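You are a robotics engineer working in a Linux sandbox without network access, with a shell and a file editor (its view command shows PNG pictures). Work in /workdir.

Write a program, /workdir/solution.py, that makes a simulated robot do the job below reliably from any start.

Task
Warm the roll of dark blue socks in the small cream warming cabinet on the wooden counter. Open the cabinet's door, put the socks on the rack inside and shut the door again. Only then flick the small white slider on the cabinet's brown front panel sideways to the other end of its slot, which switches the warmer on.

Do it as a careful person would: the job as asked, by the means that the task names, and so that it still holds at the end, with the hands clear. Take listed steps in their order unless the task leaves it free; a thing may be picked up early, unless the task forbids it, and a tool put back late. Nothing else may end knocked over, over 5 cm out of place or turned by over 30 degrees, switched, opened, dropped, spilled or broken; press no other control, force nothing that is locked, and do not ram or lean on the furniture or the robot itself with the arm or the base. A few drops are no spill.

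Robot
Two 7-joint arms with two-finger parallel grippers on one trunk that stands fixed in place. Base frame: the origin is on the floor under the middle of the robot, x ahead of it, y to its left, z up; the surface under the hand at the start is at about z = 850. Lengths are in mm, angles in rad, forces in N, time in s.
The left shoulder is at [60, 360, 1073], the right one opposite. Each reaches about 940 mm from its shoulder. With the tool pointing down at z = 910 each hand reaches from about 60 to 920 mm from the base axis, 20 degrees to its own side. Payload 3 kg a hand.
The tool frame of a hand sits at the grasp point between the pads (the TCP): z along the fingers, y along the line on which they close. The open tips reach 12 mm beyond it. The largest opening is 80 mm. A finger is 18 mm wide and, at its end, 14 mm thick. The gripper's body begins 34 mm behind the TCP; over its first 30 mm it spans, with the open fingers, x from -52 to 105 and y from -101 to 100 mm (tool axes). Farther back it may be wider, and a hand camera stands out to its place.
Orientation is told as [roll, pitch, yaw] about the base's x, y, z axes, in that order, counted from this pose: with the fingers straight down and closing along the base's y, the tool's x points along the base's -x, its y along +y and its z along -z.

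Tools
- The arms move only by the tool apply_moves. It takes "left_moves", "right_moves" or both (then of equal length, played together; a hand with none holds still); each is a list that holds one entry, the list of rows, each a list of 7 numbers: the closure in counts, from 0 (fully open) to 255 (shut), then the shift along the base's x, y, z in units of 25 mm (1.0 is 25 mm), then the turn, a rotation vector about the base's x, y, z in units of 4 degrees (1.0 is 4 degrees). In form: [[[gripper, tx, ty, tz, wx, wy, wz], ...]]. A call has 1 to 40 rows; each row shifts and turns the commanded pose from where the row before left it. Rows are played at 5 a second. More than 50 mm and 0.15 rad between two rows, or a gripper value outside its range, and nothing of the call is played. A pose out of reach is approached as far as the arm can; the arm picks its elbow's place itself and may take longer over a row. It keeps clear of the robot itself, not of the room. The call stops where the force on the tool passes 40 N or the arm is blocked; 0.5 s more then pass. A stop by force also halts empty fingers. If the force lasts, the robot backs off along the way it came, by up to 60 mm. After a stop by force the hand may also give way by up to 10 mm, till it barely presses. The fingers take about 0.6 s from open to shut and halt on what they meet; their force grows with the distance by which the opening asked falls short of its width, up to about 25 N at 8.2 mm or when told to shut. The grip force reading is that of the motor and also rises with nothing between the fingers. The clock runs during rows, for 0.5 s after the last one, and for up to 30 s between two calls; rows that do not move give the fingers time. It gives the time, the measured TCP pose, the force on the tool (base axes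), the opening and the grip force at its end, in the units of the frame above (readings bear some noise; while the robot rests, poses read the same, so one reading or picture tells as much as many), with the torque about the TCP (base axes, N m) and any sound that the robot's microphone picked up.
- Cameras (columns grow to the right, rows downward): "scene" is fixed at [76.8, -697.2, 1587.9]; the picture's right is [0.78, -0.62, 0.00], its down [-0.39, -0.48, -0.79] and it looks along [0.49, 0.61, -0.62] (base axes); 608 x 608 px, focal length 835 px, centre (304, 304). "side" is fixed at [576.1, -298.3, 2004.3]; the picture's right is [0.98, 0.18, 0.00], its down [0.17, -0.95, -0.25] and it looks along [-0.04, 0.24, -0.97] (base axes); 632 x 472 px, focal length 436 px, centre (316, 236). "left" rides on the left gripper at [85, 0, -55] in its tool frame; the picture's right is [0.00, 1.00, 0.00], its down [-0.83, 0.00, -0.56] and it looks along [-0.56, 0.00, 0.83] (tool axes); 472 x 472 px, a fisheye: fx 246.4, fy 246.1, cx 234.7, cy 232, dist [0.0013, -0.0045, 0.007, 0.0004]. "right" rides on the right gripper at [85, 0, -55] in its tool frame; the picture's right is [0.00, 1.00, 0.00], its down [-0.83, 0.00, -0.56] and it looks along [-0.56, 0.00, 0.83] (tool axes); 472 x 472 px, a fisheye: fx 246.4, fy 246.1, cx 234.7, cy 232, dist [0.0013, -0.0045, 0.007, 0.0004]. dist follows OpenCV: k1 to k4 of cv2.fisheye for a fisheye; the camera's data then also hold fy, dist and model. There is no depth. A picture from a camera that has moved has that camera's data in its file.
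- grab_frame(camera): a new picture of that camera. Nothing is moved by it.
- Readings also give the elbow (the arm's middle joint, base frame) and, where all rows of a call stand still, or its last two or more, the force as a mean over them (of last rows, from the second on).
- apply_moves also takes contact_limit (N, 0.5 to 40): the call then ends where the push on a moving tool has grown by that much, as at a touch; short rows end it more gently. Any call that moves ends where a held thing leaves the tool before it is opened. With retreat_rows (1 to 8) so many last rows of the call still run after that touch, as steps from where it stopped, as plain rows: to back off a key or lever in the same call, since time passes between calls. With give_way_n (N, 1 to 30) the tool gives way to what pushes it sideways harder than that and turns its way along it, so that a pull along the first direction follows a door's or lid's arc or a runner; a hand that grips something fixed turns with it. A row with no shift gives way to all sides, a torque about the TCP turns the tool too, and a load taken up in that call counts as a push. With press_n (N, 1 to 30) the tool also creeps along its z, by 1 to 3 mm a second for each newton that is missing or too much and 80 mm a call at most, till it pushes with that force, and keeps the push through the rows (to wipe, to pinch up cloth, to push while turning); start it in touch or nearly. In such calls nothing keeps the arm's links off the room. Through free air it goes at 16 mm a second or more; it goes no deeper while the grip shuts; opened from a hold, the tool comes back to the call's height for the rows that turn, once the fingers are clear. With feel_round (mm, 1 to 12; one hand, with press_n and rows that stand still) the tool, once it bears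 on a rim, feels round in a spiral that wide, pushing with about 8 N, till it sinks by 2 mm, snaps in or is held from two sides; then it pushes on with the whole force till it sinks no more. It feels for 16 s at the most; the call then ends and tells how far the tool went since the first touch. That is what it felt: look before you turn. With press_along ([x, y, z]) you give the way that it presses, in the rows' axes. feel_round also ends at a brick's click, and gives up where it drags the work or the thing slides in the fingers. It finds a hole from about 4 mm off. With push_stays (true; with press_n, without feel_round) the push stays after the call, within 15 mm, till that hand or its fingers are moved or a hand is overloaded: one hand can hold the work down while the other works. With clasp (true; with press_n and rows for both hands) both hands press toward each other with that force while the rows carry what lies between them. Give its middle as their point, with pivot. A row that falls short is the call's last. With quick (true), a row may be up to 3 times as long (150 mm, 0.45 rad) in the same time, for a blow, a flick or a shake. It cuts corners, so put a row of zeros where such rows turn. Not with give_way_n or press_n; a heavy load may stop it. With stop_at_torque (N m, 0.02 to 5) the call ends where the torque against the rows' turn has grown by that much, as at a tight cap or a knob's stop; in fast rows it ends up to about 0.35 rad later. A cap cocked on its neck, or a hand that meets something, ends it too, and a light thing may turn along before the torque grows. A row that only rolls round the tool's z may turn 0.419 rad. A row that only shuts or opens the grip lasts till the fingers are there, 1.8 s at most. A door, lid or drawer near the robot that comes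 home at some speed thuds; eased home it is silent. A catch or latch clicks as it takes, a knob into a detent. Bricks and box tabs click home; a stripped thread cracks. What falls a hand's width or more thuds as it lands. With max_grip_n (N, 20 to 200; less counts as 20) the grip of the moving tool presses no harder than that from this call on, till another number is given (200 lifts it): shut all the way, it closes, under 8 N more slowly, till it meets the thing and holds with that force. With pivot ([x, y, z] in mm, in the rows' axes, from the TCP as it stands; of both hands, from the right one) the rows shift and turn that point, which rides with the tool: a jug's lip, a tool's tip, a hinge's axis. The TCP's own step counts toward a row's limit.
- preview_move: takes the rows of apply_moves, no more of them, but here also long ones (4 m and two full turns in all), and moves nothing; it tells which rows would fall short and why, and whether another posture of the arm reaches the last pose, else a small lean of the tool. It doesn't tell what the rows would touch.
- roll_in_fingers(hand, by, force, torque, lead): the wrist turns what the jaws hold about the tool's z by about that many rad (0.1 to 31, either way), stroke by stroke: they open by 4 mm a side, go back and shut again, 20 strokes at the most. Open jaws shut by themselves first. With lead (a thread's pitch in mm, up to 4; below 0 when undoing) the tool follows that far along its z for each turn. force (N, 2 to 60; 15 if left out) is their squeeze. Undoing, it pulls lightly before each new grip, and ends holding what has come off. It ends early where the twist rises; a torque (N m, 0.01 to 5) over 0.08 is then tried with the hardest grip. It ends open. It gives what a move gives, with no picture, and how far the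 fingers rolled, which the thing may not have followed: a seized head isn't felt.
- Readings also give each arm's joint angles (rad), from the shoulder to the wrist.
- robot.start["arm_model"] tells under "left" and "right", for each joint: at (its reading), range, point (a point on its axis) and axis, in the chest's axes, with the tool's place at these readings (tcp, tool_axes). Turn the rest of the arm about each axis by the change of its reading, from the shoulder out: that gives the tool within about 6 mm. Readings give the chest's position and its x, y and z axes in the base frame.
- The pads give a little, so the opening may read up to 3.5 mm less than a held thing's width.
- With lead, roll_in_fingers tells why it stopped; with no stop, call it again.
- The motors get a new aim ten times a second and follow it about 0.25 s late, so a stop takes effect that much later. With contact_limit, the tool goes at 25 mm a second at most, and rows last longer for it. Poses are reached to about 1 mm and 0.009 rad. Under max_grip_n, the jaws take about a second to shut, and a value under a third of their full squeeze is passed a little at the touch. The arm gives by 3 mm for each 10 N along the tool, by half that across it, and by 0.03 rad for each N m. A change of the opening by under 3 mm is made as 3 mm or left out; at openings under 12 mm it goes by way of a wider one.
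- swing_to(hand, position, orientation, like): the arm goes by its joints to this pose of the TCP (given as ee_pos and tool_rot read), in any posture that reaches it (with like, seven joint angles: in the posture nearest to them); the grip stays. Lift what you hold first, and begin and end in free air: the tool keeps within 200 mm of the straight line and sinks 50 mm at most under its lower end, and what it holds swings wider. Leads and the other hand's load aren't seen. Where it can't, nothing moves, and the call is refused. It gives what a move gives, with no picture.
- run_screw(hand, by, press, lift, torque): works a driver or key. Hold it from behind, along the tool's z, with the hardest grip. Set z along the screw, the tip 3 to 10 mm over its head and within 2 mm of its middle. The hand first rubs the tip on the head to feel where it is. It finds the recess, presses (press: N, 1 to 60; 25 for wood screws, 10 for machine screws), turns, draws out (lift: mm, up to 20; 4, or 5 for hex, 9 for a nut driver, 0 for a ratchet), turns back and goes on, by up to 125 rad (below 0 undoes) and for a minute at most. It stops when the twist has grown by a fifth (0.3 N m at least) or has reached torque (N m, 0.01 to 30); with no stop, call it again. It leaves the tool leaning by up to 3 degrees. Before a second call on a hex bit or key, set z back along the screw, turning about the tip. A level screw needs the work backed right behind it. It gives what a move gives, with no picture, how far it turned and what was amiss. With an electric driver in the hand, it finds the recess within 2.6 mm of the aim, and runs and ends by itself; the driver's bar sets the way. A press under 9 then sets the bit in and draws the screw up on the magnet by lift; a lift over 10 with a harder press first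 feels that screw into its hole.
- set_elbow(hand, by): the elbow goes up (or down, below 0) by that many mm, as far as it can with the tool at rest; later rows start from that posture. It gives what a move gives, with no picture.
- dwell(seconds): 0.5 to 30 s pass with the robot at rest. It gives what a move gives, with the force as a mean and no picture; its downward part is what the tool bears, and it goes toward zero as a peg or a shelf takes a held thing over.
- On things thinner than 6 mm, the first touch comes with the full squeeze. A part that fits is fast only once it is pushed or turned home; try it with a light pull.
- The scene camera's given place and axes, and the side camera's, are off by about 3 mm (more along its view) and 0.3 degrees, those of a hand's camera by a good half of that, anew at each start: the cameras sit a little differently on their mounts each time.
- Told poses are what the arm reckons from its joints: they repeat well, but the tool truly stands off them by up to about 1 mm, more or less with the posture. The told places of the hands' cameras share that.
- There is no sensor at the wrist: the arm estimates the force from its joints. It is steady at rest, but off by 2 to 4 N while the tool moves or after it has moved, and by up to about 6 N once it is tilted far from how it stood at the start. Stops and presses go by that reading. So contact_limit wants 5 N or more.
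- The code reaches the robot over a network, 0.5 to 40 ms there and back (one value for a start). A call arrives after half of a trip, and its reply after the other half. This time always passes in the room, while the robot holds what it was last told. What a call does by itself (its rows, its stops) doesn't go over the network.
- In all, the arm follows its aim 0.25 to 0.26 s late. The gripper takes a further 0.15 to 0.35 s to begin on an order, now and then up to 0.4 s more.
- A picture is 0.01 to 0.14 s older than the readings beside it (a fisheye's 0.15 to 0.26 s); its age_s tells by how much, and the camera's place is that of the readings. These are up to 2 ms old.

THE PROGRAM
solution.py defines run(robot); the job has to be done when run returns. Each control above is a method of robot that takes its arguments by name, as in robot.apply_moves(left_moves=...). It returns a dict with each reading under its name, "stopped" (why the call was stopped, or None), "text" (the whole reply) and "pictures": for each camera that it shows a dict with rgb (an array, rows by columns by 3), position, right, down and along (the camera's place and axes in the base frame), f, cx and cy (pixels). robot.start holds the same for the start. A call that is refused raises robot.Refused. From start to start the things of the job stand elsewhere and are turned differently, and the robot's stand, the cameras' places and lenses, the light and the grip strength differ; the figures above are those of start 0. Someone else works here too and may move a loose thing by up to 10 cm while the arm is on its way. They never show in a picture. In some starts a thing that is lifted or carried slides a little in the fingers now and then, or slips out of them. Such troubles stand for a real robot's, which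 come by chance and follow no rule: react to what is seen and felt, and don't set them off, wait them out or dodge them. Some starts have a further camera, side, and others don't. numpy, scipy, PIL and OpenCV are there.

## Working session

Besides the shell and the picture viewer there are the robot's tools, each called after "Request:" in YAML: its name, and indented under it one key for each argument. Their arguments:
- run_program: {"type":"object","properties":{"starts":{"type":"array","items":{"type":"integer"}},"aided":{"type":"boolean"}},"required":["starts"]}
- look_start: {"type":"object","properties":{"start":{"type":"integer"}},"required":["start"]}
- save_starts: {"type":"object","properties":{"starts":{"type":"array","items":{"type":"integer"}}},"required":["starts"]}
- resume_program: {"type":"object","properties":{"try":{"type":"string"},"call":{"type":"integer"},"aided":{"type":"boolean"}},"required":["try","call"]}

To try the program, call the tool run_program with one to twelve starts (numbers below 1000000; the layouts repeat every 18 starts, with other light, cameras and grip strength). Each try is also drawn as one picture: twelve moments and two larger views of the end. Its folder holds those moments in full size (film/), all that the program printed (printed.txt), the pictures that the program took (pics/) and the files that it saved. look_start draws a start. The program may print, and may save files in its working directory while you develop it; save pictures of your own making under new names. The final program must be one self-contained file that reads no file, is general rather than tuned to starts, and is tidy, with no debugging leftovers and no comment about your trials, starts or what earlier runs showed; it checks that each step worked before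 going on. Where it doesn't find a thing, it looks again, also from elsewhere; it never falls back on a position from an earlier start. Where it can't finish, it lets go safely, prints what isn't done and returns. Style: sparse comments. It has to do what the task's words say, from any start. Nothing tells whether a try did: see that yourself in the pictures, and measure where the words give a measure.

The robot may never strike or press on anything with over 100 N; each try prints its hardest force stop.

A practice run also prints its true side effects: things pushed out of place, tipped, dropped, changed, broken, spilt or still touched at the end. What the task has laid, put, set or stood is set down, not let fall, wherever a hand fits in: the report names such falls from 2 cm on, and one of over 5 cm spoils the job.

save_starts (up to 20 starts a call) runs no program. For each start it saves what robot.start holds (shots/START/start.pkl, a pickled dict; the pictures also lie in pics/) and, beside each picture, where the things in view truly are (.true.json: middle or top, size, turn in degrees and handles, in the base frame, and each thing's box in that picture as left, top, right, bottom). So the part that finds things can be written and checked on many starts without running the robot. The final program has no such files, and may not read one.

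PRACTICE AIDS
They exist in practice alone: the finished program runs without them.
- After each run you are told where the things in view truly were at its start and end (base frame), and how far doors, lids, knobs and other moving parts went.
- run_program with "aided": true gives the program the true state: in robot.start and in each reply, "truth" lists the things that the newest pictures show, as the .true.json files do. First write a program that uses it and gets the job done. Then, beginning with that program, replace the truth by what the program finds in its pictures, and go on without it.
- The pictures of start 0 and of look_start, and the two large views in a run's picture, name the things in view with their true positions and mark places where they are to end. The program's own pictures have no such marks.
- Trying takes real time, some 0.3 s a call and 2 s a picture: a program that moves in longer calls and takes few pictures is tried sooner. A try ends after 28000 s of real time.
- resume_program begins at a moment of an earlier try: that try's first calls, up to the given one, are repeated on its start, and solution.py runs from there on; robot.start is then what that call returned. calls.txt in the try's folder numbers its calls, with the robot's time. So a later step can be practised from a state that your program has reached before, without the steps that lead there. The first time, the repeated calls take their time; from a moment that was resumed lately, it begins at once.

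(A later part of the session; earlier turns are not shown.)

View /workdir/pics/ov.png

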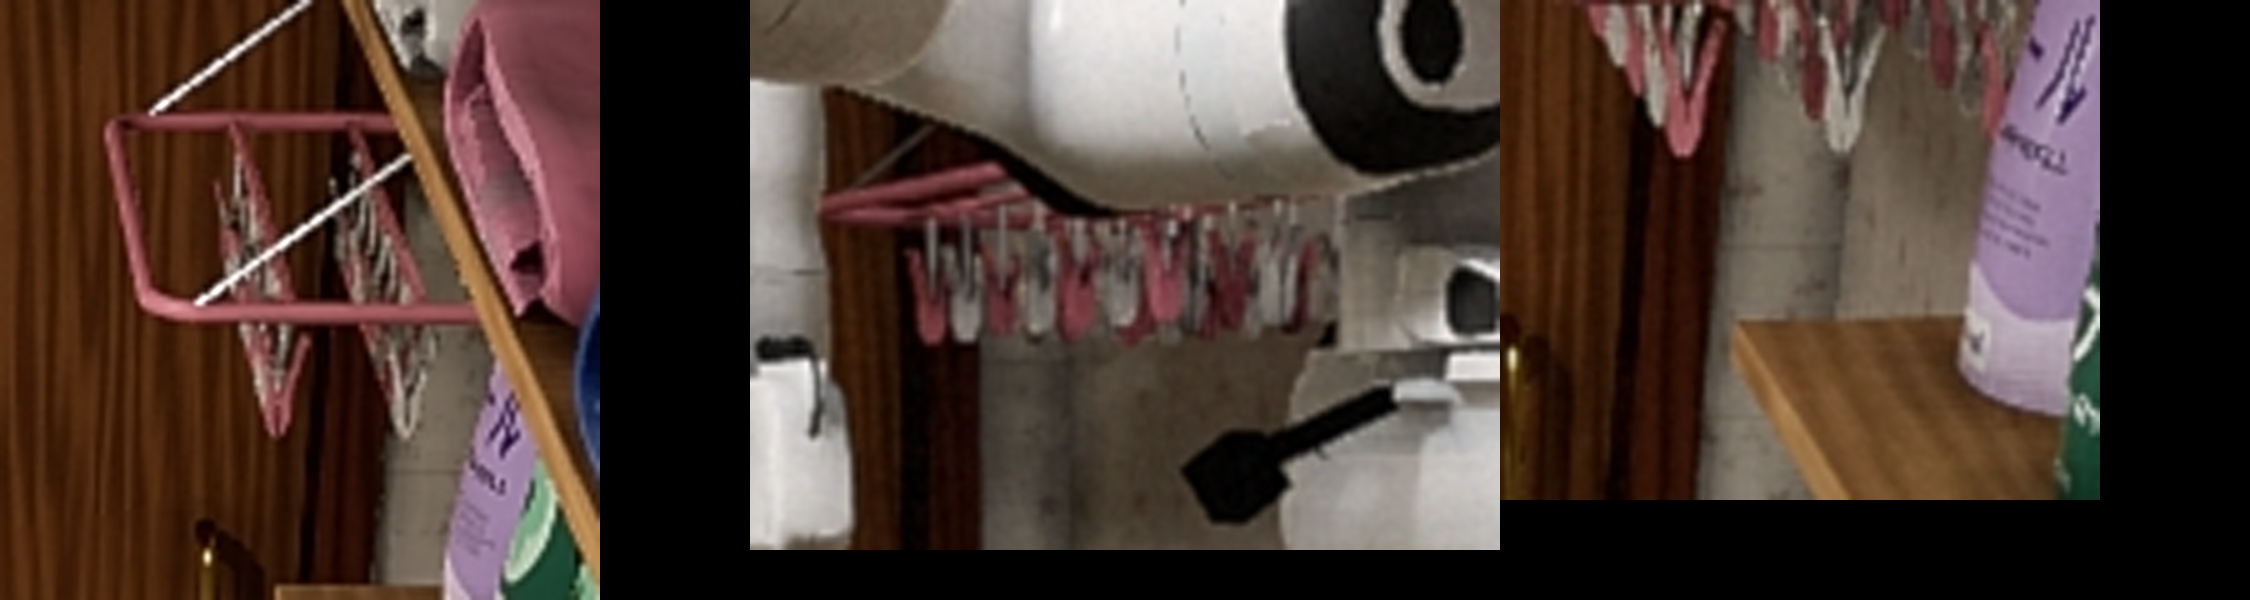

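```bash
cd /workdir && ls && wc -l src/* && cat src/a_geom.py src/b_plan.py src/c_route.py
```

```text
build.py
dev
mont.py
pics
runs
shots
solution.py
src
start0
summ.py
  171 src/a_geom.py
   99 src/b_plan.py
   42 src/c_route.py
  106 src/d_paths.py
   41 src/dev.py
   63 src/e_view.py
  157 src/f_cabinet.py
   99 src/g_socks.py
  100 src/h_body.py
  342 src/i_job.py
 1220 total
"""Put the blue socks in the warming cabinet, shut its door and switch it on.

Cabinet frame: origin on the floor under the door's hinge, x into the cabinet, y to its left.
Lengths are in mm. Moves are planned on a sphere model of the arms against a box model of the room.
"""
import itertools

import cv2
import numpy as np
from scipy import ndimage, optimize
from scipy.spatial.transform import Rotation

HANDS = ("left", "right")
UP = np.array([0.0, 0.0, 1.0])
TOOL_DOWN = np.diag([-1.0, 1.0, -1.0])
HAND_CAMERA, HAND_CAMERA_ALONG = np.array([85.0, 0.0, -55.0]), np.array([-0.56, 0.0, 0.83])
rad = np.radians

COUNTER_Z, COUNTER_EDGE, RACK_Z = 850.0, -182.0, 878.0
HANDLE = np.array([-32.0, -270.0, 971.0])
SLIDER_ENDS, SLIDER_Z, KNOB_FRONT, KNOB_WIDTH = (-341.0, -355.0), 960.0, -16.0, 12.0
LANE = -92.0
SOCKS_BOX = ((-46, -30, 850), (46, 30, 909))
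SOCKS_AREA = ((-140, -130, 850), (140, 130, 905))
SOCKS_Z, ROLL_RADIUS, ROLL_HALF, ROLL_ROUND = 880.0, 27.5, 43.0, 7.0
DOOR_BOX = ((0, -308, 864), (16, 0, 1078))
HANDLE_BOX = ((-37, -275, 918), (0, -265, 1024))
SLIDER_BOX = ((-16, -363, 950), (0, -333, 970))
COUNTER_BOX = ((COUNTER_EDGE, -2500, 0), (400, 65, COUNTER_Z))
CABINET_BOX = ((17, -388, 850), (268, 2, 1080))
PANEL_BOX = ((0, -388, 850), (268, -308, 1080))
SHELL_BOXES = (((17, -308, 850), (268, 2, RACK_Z)), ((17, -308, 1064), (268, 2, 1080)),
               ((17, -14, 850), (268, 2, 1080)), ((17, -308, 850), (268, -292, 1080)),
               ((248, -308, 850), (268, 2, 1080)))
SURROUNDINGS = (((350, -2500, 0), (900, 1500, 2500)),
                ((-2000, 830, 0), (900, 1500, 2500)),
                ((110, -2500, 1325), (400, 80, 2200)),
                ((-170, -2500, 850), (400, -920, 1180)),
                ((80, -920, 850), (400, -590, 902)))


def turn_z(angle):
    c, s = np.cos(angle), np.sin(angle)
    return np.array([[c, -s, 0.0], [s, c, 0.0], [0.0, 0.0, 1.0]])


def aim(yaw, tilt, camera_up=False, lean=0.0):
    """Tool axes with the fingers raised by tilt from straight down toward the heading yaw."""
    axes = turn_z(yaw) @ Rotation.from_euler("yx", [-tilt, lean]).as_matrix() @ TOOL_DOWN
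    return axes @ turn_z(np.pi) if camera_up else axes


def rotation_between(start, end):
    return Rotation.from_matrix(end @ np.swapaxes(start, -1, -2)).as_rotvec()


def wrap(angle, period=2 * np.pi):
    return (angle + period / 2) % period - period / 2


def box_distance(points, box):
    low, high = np.array(box, np.float32)
    gap = np.abs(points - (low + high) / 2) - (high - low) / 2
    x, y, z = gap[..., 0], gap[..., 1], gap[..., 2]
    outside = np.sqrt(np.maximum(x, 0) ** 2 + np.maximum(y, 0) ** 2 + np.maximum(z, 0) ** 2)
    return outside + np.minimum(np.maximum(np.maximum(x, y), z), 0)


def rod(start, end, radius, count):
    return [(*p, radius) for p in np.linspace(start, end, count)]


class Frame:
    """A place and a heading on the floor."""

    def __init__(self, x, y, yaw):
        self.origin, self.yaw, self.axes = np.array([x, y, 0.0]), yaw, turn_z(yaw)

    def to_base(self, points):
        return np.asarray(points) @ self.axes.T + self.origin

    def from_base(self, points):
        return (np.asarray(points) - self.origin) @ self.axes

    def swung(self, door_angle):
        return Frame(self.origin[0], self.origin[1], self.yaw - door_angle)


class Arm:
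    """Batched kinematics of one arm, and the spheres that cover it."""

    # Right arm at zero readings, from its shoulder; the left arm is its mirror image.
    LINKS = (rod((0, 0, -290), (0, 0, -200), 85, 2),
             rod((0, 0, -110), (0, -60, 0), 64, 3),
             rod((0, 65, 0), (0, 0, 170), 64, 4),
             [(5, 5, 240, 64)] + rod((82, 20, 316), (82, 60, 316), 58, 2),
             rod((82, -60, 316), (0, 0, 415), 62, 3),
             rod((0, 0, 460), (0, 65, 550), 56, 3) + rod((0, 85, 600), (0, 92, 650), 40, 2)
             + rod((0, 35, 700), (0, 80, 700), 54, 2),
             [(0, -5, 700, 52), (-45, 0, 700, 52)] + rod((-88, 0, 660), (-88, 0, 735), 50, 3))
    HAND = ([(0, 0, -122, 45), (0, 0, -155, 46), (0, -58, -122, 35), (92, 0, -64, 20), (58, 0, -83, 12)]
            + rod((0, -84, -53), (0, 84, -53), 19, 9) + rod((0, -73, -78), (0, 73, -78), 29, 6)
            + rod((-38, -22, -63), (-38, 22, -63), 15, 3) + rod((-38, -22, -90), (-38, 22, -90), 15, 3))
    FINGER = ((0, 6, 3.5, 9), (0, 9, -9, 11), (0, 13, -24, 13))

    def __init__(self, start, hand):
        model, chest = start["arm_model"][hand], np.array(start["chest position"], float)
        axes = np.array(start["chest axes"], float).T
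        self.at = np.array(model["at"])
        self.low, self.high = np.array(model["range"]).T
        self.points = np.array(model["point"]) @ axes.T + chest
        self.axes = np.array(model["axis"]) @ axes.T
        self.axes /= np.linalg.norm(self.axes, axis=1)[:, None]
        self.tcp = axes @ model["tcp"] + chest
        self.tool = Rotation.from_matrix(axes @ np.array(model["tool_axes"]).T).as_matrix()
        self.cross = np.array([np.cross(np.eye(3), axis) for axis in self.axes])
        self.mirror = np.array([1, 1 if hand == "right" else -1, 1])
        turns, shifts = self.chain(np.zeros(7))
        self.links = [(np.array(link)[:, :3] * self.mirror + self.points[0] - shifts[j, 0]) @ turns[j, 0]
                      for j, link in enumerate(self.LINKS)]
        balls = [*self.LINKS, self.HAND, self.FINGER * 2]
        self.radii = np.array([ball[3] for link in balls for ball in link], np.float32)
        self.link_of = np.array([j for j, link in enumerate(balls) for _ in link])

    def chain(self, joints):
        change = (np.atleast_2d(joints) - self.at).T[..., None, None]
        cross = self.cross[:, None]
        steps = np.eye(3) + np.sin(change) * cross + (1 - np.cos(change)) * (cross @ cross)
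        turns, shifts = np.zeros((8, change.shape[1], 3, 3)), np.zeros((8, change.shape[1], 3))
        turns[0] = np.eye(3)
        for j in range(7):
            turns[j + 1] = turns[j] @ steps[j]
            shifts[j + 1] = shifts[j] + (turns[j] - turns[j + 1]) @ self.points[j]
        return turns, shifts

    def pose(self, joints):
        turns, shifts = self.chain(joints)
        return turns[7] @ self.tcp + shifts[7], turns[7] @ self.tool

    def spheres(self, joints, opening):
        turns, shifts = self.chain(joints)
        finger = np.array(self.FINGER)[:, :3] + (0, opening / 2, 0)
        hand = np.vstack([np.array(self.HAND)[:, :3] * self.mirror, finger, finger * (1, -1, 1)])
        parts = [*self.links, hand @ self.tool.T + self.tcp]
        return np.concatenate([part @ turns[j].transpose(0, 2, 1) + shifts[j][:, None]
                               for j, part in enumerate(parts)], 1).astype(np.float32)

    def step(self, joints, place, axes, damping):
        """One least-squares step toward the poses; also the error before it and the Jacobian."""
        turns, shifts = self.chain(joints)
        tcp = turns[7] @ self.tcp + shifts[7]
        spin = np.einsum("jnab,jb->nja", turns[:7], self.axes)
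        pivot = np.einsum("jnab,jb->nja", turns[:7], self.points) + shifts[:7].transpose(1, 0, 2)
        jacobian = np.concatenate([np.cross(spin, tcp[:, None] - pivot) / 300, spin], 2)
        error = np.hstack([(place - tcp) / 300, rotation_between(turns[7] @ self.tool, axes)])
        gram = jacobian.transpose(0, 2, 1) @ jacobian
        change = (jacobian @ np.linalg.solve(gram + damping * np.eye(6), error[..., None]))[..., 0]
        change /= np.maximum(1, np.abs(change).max(1) / 0.5)[:, None]
        return np.clip(joints + change, self.low, self.high), np.linalg.norm(error, axis=1), gram

    def solve(self, joints, place, axes):
        joints, solved = joints.copy(), np.zeros(len(joints), bool)
        for damping in np.geomspace(0.05, 1e-4, 22):
            busy = np.flatnonzero(~solved)
            if len(busy):
                joints[busy], error, _ = self.step(joints[busy], place[busy], axes[busy], damping)
                solved[busy] = error < 2e-3
        return joints, solved

    def limit_margin(self, joints):
        return np.minimum(joints - self.low, self.high - joints).min(-1)


class Room:
    """What one arm has to keep clear of."""

    def __init__(self, arm, cabinet, other_arm=None, loose=(), hollow=False):
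        self.arm, self.cabinet, self.other_arm, self.loose = arm, cabinet, other_arm, loose
        self.near = (COUNTER_BOX, PANEL_BOX) + (SHELL_BOXES if hollow else (CABINET_BOX,))
        self.moving = arm.link_of >= 3
        self.hand = arm.link_of[self.moving] >= 7
        self.finger = arm.link_of[self.moving] == 8

    def clearance(self, joints, opening, door, touch=None):
        """The least gap left by each posture. Close work is guided by sight, so then the hand's gaps count double."""
        arm = self.arm
        every = arm.spheres(joints, opening)
        centres, radii = every[:, self.moving], arm.radii[self.moving]
        local = self.cabinet.from_base(centres).astype(np.float32)
        c, s = (f(np.reshape(door, (-1, 1))).astype(np.float32) for f in (np.cos, np.sin))
        x, y, z = local[..., 0], local[..., 1], local[..., 2]
        on_door = np.stack([c * x - s * y, s * x + c * y, z], -1)
        gaps = [box_distance(local, box) for box in self.near] + [box_distance(on_door, DOOR_BOX)]
        for name, points, box in (("handle", on_door, HANDLE_BOX), ("slider", local, SLIDER_BOX)):
            gaps.append(box_distance(points, box) + 100 * (self.finger & (touch == name)))
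        gaps += [box_distance(frame.from_base(centres), box) for frame, box in self.loose]
        gap = np.min(gaps, 0) - radii
        if touch:
            gap = gap * np.where(self.hand, 2, 1) + 20 * self.finger
        far = [box_distance(local, box) for box in SURROUNDINGS]
        far += [box_distance(centres, ((-250, -510, 0), (180, 510, 745))),
                box_distance(centres, ((-1500, -60, 0), (-110, 60, 2000))),
                box_distance(centres, ((-1500, -1500, 0), (-200, 1500, 1150)))]
        gap = np.minimum(gap, np.min(far, 0) - radii - 10 * ~self.hand).min(1)
        base, outer = arm.link_of <= 2, arm.link_of >= 6
        gap = np.minimum(gap, self.apart(every[:, outer], arm.radii[outer], every[:, base], arm.radii[base]) - 15)
        forearm, hand = arm.link_of == 5, arm.link_of == 7
        gap = np.minimum(gap, self.apart(every[:, hand][:, 2:], arm.radii[hand][2:],
                                         every[:, forearm], arm.radii[forearm]) + 15)
        if self.other_arm is not None:
            gap = np.minimum(gap, self.apart(centres, radii, self.other_arm, arm.radii) - 35)
        return gap

    @staticmethod
    def apart(a, a_radii, b, b_radii):
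        square = (a ** 2).sum(-1)[..., None] + (b ** 2).sum(-1)[:, None] - 2 * a @ b.transpose(0, 2, 1)
        return (np.sqrt(np.maximum(square, 0)) - a_radii[:, None] - b_radii).min((1, 2))


class Plan:
    def __init__(self, hand, option, path, joints, quality):
        self.hand, self.option, self.path, self.joints, self.quality = hand, option, path, joints, quality


def track(room, joints, paths, which, touch=None, floor=0.0):
    """Follow paths[which] from the given postures as the controller would, and rate each try.

    A path is a list of (place, axes, opening, door angle). A rating of 1 leaves ample room to
    obstacles, joint limits and singular postures; at 0 one of them is met.
    """
    arm = room.arm
    places, axes, _, doors = (np.array([[point[k] for point in path] for path in paths]) for k in range(4))
    history = np.zeros((len(joints), places.shape[1], 7))
    quality, joints = np.full(len(joints), 1.5), joints.copy()
    for k in range(places.shape[1]):
        live = np.flatnonzero(quality > floor)
        if not len(live):
            break
        now, path = joints[live], which[live]
        for _ in range(3):
            now, error, gram = arm.step(now, places[path, k], axes[path, k], 1e-4)
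        agility = np.sqrt(np.maximum(np.linalg.eigvalsh(gram)[:, 0], 0))
        gap = room.clearance(now, paths[0][k][2], doors[path, k], touch)
        rating = np.min([gap / 25, (arm.limit_margin(now) - 0.03) / 0.25, (agility - 0.06) / 0.14], 0)
        quality[live] = np.minimum(quality[live], np.where(error < 5e-3, rating, -1))
        joints[live] = history[live, k] = now
    return history, quality


def search(room, hand, options, make_path, current, rng, touch=None, tries=3000):
    """Plans for the options' paths, each from some posture that reaches its start, best first."""
    arm, paths = room.arm, [make_path(option) for option in options]
    which = np.arange(max(tries, len(paths))) % len(paths)
    seeds = rng.uniform(arm.low + 0.3, arm.high - 0.3, (len(which), 7))
    near = rng.random(len(which)) < 0.25
    seeds[near] = np.clip(current + rng.normal(0, 0.4, (near.sum(), 7)), arm.low, arm.high)
    places, axes = (np.array([path[0][k] for path in paths]) for k in (0, 1))
    plans = []
    for _ in range(2):
        joints, solved = arm.solve(seeds, places[which], axes[which])
        which = which[solved]
        history, quality = track(room, joints[solved], paths, which, touch)
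        plans += [Plan(hand, options[which[i]], paths[which[i]], history[i], quality[i])
                  for i in np.flatnonzero(quality > 0)]
        best = np.argsort(-quality)[:40].repeat(tries // 160)
        if not len(best):
            break
        which = which[best]
        seeds = np.clip(history[best, 0] + rng.normal(0, 0.3, (len(best), 7)), arm.low, arm.high)
    return sorted(plans, key=lambda plan: 0.03 * np.linalg.norm(plan.joints[0] - current) - min(plan.quality, 1))


def route(room, start, goal, opening, door, rng, margin, turns):
    """Postures that lead from start to goal by straight moves of the joints, or None."""
    ends = np.array([start, goal])
    end_gaps = room.clearance(ends, opening, door)

    def free_share(a, b):
        line = np.linspace(a, b, int(np.abs(b - a).max() / 0.04) + 2)
        away = np.linalg.norm(line[:, None] - ends, axis=2)
        needed = np.minimum(margin, (end_gaps - 4 + 25 * away).min(1))
        blocked = np.flatnonzero(room.clearance(line, opening, door) < needed)
        return 1.0 if not len(blocked) else max(0, blocked[0] - 2) / (len(line) - 1)

    def grow(tree, target):
        near = tree[int(np.argmin([np.linalg.norm(node[-1] - target) for node in tree]))]
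        share = free_share(near[-1], target)
        if share == 0:
            return None, False
        tree.append(near + [near[-1] + share * (target - near[-1])])
        return tree[-1], share == 1

    def tauten(way):
        steps = [way[0]] + [step for a, b in zip(way, way[1:]) for step in np.linspace(a, b, 6)[1:]]
        short = [0]
        while short[-1] < len(steps) - 1:
            short.append(next(k for k in range(len(steps) - 1, short[-1], -1)
                              if k == short[-1] + 1 or free_share(steps[short[-1]], steps[k]) == 1))
        return [steps[k] for k in short]

    if free_share(start, goal) == 1:
        return [start, goal]
    trees, low, high = ([[start]], [[goal]]), room.arm.low + 0.15, room.arm.high - 0.15
    for turn in range(turns):
        side = turn % 2
        around = ends[side] + rng.uniform(0, 0.6) * (ends[1 - side] - ends[side])
        branch, _ = grow(trees[side], np.clip(rng.normal(around, 0.25 + turn / 600), low, high))
        other, joined = grow(trees[1 - side], branch[-1]) if branch else (None, False)
        if joined:
            way = (branch + other[-2::-1])[::1 - 2 * side]
            return tauten(tauten(way)[::-1])[::-1]
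    return None
```

```bash
cd /workdir && cat src/d_paths.py src/e_view.py src/h_body.py
```

```text
def door_path(cabinet, start, end, option):
    """Come up to the handle, swing the door while the bar turns in the jaws, and draw back."""
    slant_from, slant_to, tilt, camera_up = option
    path = []
    for share in np.linspace(0, 1, 14):
        angle = start + share * (end - start)
        door = cabinet.swung(angle)
        axes = aim(door.yaw + rad(slant_from + share * (slant_to - slant_from)), rad(tilt), camera_up)
        path.append((door.to_base(HANDLE), axes, 12, angle))
    (first, first_axes, *_), (last, last_axes, *_) = path[0], path[-1]
    return ([(first - back * first_axes[:, 2], first_axes, 34, start) for back in (65, 30, 0)] + path[1:]
            + [(last - back * last_axes[:, 2], last_axes, 34, end) for back in (0, 25, 55)])


def door_grasps(start, end):
    slants = [(-20, -10, 0, 10, 20) if angle < rad(25) else range(-20, 61, 10) for angle in (start, end)]
    return list(itertools.product(*slants, (60, 72, 85), (False, True)))


# Parts of a path that moves the socks.
HOVER, ABOVE, GRASP, LIFTED, HALFWAY, OVER, DOWN = 0, 1, 3, 4, 13, 20, 21


def carry(cabinet, door, socks, stops, back, axes):
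    """Tool poses that take the roll, gripped back from its middle, through the stops.

    A stop is x, y, the height of the roll's foot over the counter, and its heading, in the cabinet frame.
    """
    stops, counts = np.array(stops, float), (1, 4, 5, 7, 1)
    line = [stops[0]] + [s for a, b, n in zip(stops, stops[1:], counts) for s in np.linspace(a, b, n + 1)[1:]]
    heading = turn_z(cabinet.yaw + stops[0, 3])
    along = socks.along @ heading
    grip = (socks.middle[2] - socks.foot + 3) * UP - back * along * np.sign(along[0]) * (abs(along[0]) > 0.5)
    turns = [turn_z(cabinet.yaw + stop[3]) for stop in line]
    return [(cabinet.to_base((x, y, COUNTER_Z + lift)) + turn @ grip, turn @ axes, 56, door)
            for (x, y, lift, _), turn in zip(line, turns)]


def approach(pose, way):
    return [(pose[0] + share * way, pose[1], 80, pose[3]) for share in (1, 0.6, 0.3, 0)]


def load_path(cabinet, door, socks, option):
    """Take the roll by one end with the hand low behind it, and lay it on the rack."""
    reverse, heading, mouth_y, rack_y, rack_x = option
    x, y, _ = cabinet.from_base(socks.middle)
    yaw, heading = wrap(socks.yaw - cabinet.yaw + np.pi * reverse), rad(heading)
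    on_rack = RACK_Z - COUNTER_Z
    high = on_rack + 12
    stops = [(x, y, socks.foot - COUNTER_Z, yaw), (x, y, high, yaw),
             (LANE, min(y, mouth_y), high, (yaw + heading) / 2), (LANE, mouth_y, high, heading),
             (rack_x, rack_y, high, heading), (rack_x, rack_y, on_rack, heading)]
    path = carry(cabinet, door, socks, stops, 26, aim(0, rad(52), True))
    out = [(place, axes, 80, door) for place, axes, *_ in (path[-1], *path[-2:-10:-1])]
    way = 55 * UP - 60 * path[0][1][:, 2] if x < 15 else 20 * UP - 110 * turn_z(cabinet.yaw + yaw)[:, 0]
    return approach(path[0], way) + path[1:] + out


LOADS = list(itertools.product((0, 1), (-12, 0, 12, 24), (-160, -190, -220), (-140, -155), (100, 120)))


def shift_path(cabinet, door, socks, spot, option):
    """Take the roll from above and set it down on the spot (x, y, heading in the cabinet frame)."""
    reverse, half_turns, tilt, lean = option
    x, y, _ = cabinet.from_base(socks.middle)
    yaw, foot = wrap(socks.yaw - cabinet.yaw + np.pi * reverse), socks.foot - COUNTER_Z
    heading = yaw + wrap(spot[2] - yaw, np.pi)
    heading -= np.pi * half_turns * np.sign(heading - yaw)
    stops = [(x, y, foot, yaw), (x, y, foot + 15, yaw), (LANE, y, foot + 15, yaw + 0.2 * (heading - yaw)),
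             (LANE, (y + spot[1]) / 2, 15, yaw + 0.6 * (heading - yaw)), (*spot[:2], 15, heading),
             (*spot[:2], 0, heading)]
    path = carry(cabinet, door, socks, stops, 0.4 * tilt, aim(0, rad(tilt), lean=rad(lean)))
    return (approach(path[0], -120 * path[0][1][:, 2]) + path[1:]
            + approach(path[-1], -100 * path[-1][1][:, 2])[::-1])


SHIFTS = list(itertools.product((0, 1), (0, 1), (-20, 0, 20), (-15, 0, 15)))
STAGING_SPOTS = ((LANE, -260, rad(10)), (LANE, -190, 0.0), (LANE, -340, rad(35)), (LANE, -450, rad(70)))


def slider_path(cabinet, knob, goal, option):
    """Put the open fingers round the knob, push it sideways to the goal, and draw back."""
    slant, tilt, camera_up = option
    axes = aim(cabinet.yaw + rad(slant), rad(tilt), camera_up)
    reach = 12 * np.sin(rad(tilt)) + 9 * np.cos(rad(tilt)) + 30 * abs(np.sin(rad(slant)))
    start = np.array([-4 - reach, knob, SLIDER_Z + 4 * np.cos(rad(tilt))])
    end = start + (0, goal - knob + np.sign(goal - knob) * (30 - KNOB_WIDTH) / 2, 0)
    back = cabinet.axes.T @ axes[:, 2]
    stops = [start - 60 * back, start - 25 * back, start, end, end - 25 * back, end - 60 * back]
    return [(cabinet.to_base(stop), axes, 30, 0.0) for stop in stops]


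FLICKS = list(itertools.product((-5, 0, 5), (62, 72, 80, 88), (False, True)))


def lookout_path(cabinet, door, target, option):
    """A single pose whose hand camera is aimed at the target (cabinet frame)."""
    heading, dip, distance, camera_up = option
    axes = aim(cabinet.yaw + rad(heading), rad(90 - dip + (34 if camera_up else -34)), camera_up)
    eye = cabinet.to_base(target) - distance * axes @ HAND_CAMERA_ALONG
    return [(eye - axes @ HAND_CAMERA, axes, 80, door)]


LOOKOUTS = list(itertools.product((-30, 0, 30), (35, 55), (300, 400), (False, True)))


class View:
    """A picture with its camera, and the spheres of the robot that may hide things in it."""

    def __init__(self, picture, centres, radii):
        self.data, self.eye = picture, np.array(picture["position"], float)
        self.axes = np.array([picture["right"], picture["down"], picture["along"]], float)
        self.fisheye = picture.get("model") == "fisheye"
        self.rgb = np.asarray(picture["rgb"], np.float32)
        self.log = np.log(cv2.GaussianBlur(self.rgb, (0, 0), 0.7) + 8)
        height, width = self.rgb.shape[:2]
        columns, rows = np.meshgrid(np.arange(width), np.arange(height))
        self.rays = self.ray(columns, rows).astype(np.float32)
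        self.free = np.ones((height, width), bool)
        if self.fisheye:
            self.free = self.rays @ self.axes[2] > np.cos(1.0)
        for centre, radius in zip(centres - self.eye, radii):
            distance = np.linalg.norm(centre)
            if distance > radius + 16:
                self.free &= self.rays @ centre.astype(np.float32) < np.sqrt(distance ** 2 - (radius + 2) ** 2)
        self.free[[0, -1]] = self.free[:, [0, -1]] = False

    def bend(self, angle):
        return 1 + sum(k * angle ** (2 * n + 2) for n, k in enumerate(self.data["dist"]))

    def project(self, points):
        x, y, z = np.moveaxis((points - self.eye) @ self.axes.T, -1, 0)
        scale = 1 / np.maximum(z, 1e-3)
        if self.fisheye:
            radius = np.hypot(x, y) + 1e-9
            angle = np.arctan2(radius, z)
            scale = angle * self.bend(np.minimum(angle, 1.5)) / radius
        data = self.data
        return np.stack([data["cx"] + data["f"] * x * scale, data["cy"] + data.get("fy", data["f"]) * y * scale], -1)

    def ray(self, column, row):
        data = self.data
        x, y = (column - data["cx"]) / data["f"], (row - data["cy"]) / data.get("fy", data["f"])
        z = np.ones_like(x)
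        if self.fisheye:
            radius = angle = np.hypot(x, y) + 1e-9
            for _ in range(4):
                angle = radius / self.bend(angle)
            z = radius / np.tan(angle)
        rays = np.stack([x, y, z], -1) @ self.axes
        return rays / np.linalg.norm(rays, axis=-1, keepdims=True)

    @staticmethod
    def nearest(image, pixels):
        column = np.clip(np.rint(pixels[..., 0]), 0, image.shape[1] - 1).astype(int)
        return image[np.clip(np.rint(pixels[..., 1]), 0, image.shape[0] - 1).astype(int), column]

    @staticmethod
    def smooth(image, pixels):
        return ndimage.map_coordinates(image, [pixels[..., 1], pixels[..., 0]], order=1, mode="nearest")


def box_entry(eye, offsets, box):
    """The share of each offset after which its ray from the eye enters the box; inf if it misses."""
    low, high = ((np.array(corner) - eye) / np.where(offsets == 0, 1e-9, offsets) for corner in box)
    enter, leave = np.minimum(low, high).max(-1), np.maximum(low, high).min(-1)
    return np.where((enter < leave) & (enter > 0), enter, np.inf)


class Body:
    """The robot's controls in terms of poses and postures."""

    def __init__(self, robot):
        self.robot, self.state = robot, robot.start
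        self.arms = {hand: Arm(robot.start, hand) for hand in HANDS}
        self.closure, self.clicks = dict.fromkeys(HANDS, 0), 0
        self.commanded = {hand: self.pose(hand) for hand in HANDS}

    def pose(self, hand):
        axes = Rotation.from_euler("xyz", self.state[hand + "_tool_rot"]).as_matrix() @ TOOL_DOWN
        return np.array(self.state[hand + "_ee_pos"], float), axes

    def joints(self, hand):
        return np.array(self.state[hand + "_joint angles"], float)

    def force(self, hand):
        return np.array(self.state[hand + "_contact_force"], float)

    def opening(self, hand):
        return float(self.state[hand + "_opening"])

    def grips(self, hand, least, most):
        return least < self.opening(hand) < most and self.state[hand + "_gripper_force"] > 4

    def spheres(self, hand):
        return self.arms[hand].spheres(self.joints(hand), self.opening(hand))

    def play(self, hand, rows, **options):
        self.state = self.robot.apply_moves(**{hand + "_moves": [np.array(rows, float).tolist()]}, **options)
        trace(self, hand, 'play%d' % len(rows))  # DEV
        self.clicks += "click" in self.state["text"]
        if self.state["stopped"]:
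            self.commanded[hand] = self.pose(hand)
        return not self.state["stopped"]

    def jaws(self, hand, opening):
        self.closure[hand] = round(255 * (1 - opening / 80))
        self.play(hand, [[self.closure[hand], 0, 0, 0, 0, 0, 0]] * 3)

    def move(self, hand, poses, stride=20.0, **options):
        """Go through the poses; True if the last one was reached without a stop."""
        place, axes = self.commanded[hand]
        rows, reached = [], []
        for next_place, next_axes, *_ in poses:
            shift, turn = next_place - place, rotation_between(axes, next_axes)
            count = int(max(np.linalg.norm(shift), 250 * np.linalg.norm(turn)) / stride) + 1
            rows += [[self.closure[hand], *(shift / count / 25), *(turn / count / rad(4))]] * count
            reached += [(place + share * shift, Rotation.from_rotvec(share * turn).as_matrix() @ axes)
                        for share in np.arange(1, count + 1) / count]
            place, axes = next_place, next_axes
        for first in range(0, len(rows), 40):
            if not self.play(hand, rows[first:first + 40], **options):
                return False
            self.commanded[hand] = place, axes = reached[first:first + 40][-1]
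            now, now_axes = self.pose(hand)
            if np.linalg.norm(now - place) > 14 or np.linalg.norm(rotation_between(now_axes, axes)) > 0.15:
                self.commanded[hand] = now, now_axes
                return False
        return True

    def shift(self, hand, by, **options):
        place, axes = self.commanded[hand]
        return self.move(hand, [(place + by, axes)], **options)

    def draw_back(self, hand, distance):
        return self.shift(hand, -distance * self.commanded[hand][1][:, 2])

    def swing(self, hand, way):
        """Take the arm through the postures in short swings; True if it got there."""
        for start, end in zip(way, way[1:]):
            for joints in np.linspace(start, end, int(np.abs(end - start).max() / 0.6) + 2)[1:]:
                place, axes = self.arms[hand].pose(joints)
                orientation = Rotation.from_matrix(axes[0] @ TOOL_DOWN).as_euler("xyz")
                try:
                    self.state = self.robot.swing_to(hand=hand, position=place[0].tolist(),
                                                     orientation=orientation.tolist(), like=joints.tolist())
                except self.robot.Refused as refusal:
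                    print('refused', refusal, joints.round(2))  # DEV
                    return False
                trace(self, hand, 'swing %.2f' % np.abs(self.joints(hand) - joints).max())  # DEV
                self.commanded[hand] = self.pose(hand)
                if self.state["stopped"] or np.abs(self.joints(hand) - joints).max() > 0.25:
                    return False
        return True

    def views(self, pictures):
        centres = np.concatenate([self.spheres(hand)[0] for hand in HANDS])
        radii = np.concatenate([self.arms[hand].radii for hand in HANDS])
        return [View(picture, centres, radii) for picture in pictures]

    def look(self, *cameras):
        """New views from these cameras, or from all."""
        self.state = self.robot.dwell(seconds=0.5)
        pictures = [self.robot.grab_frame(camera=camera)["pictures"][camera]
                    for camera in cameras or self.robot.start["pictures"]]
        keep_look(self, cameras, pictures)  # DEV
        return self.views(pictures)
```

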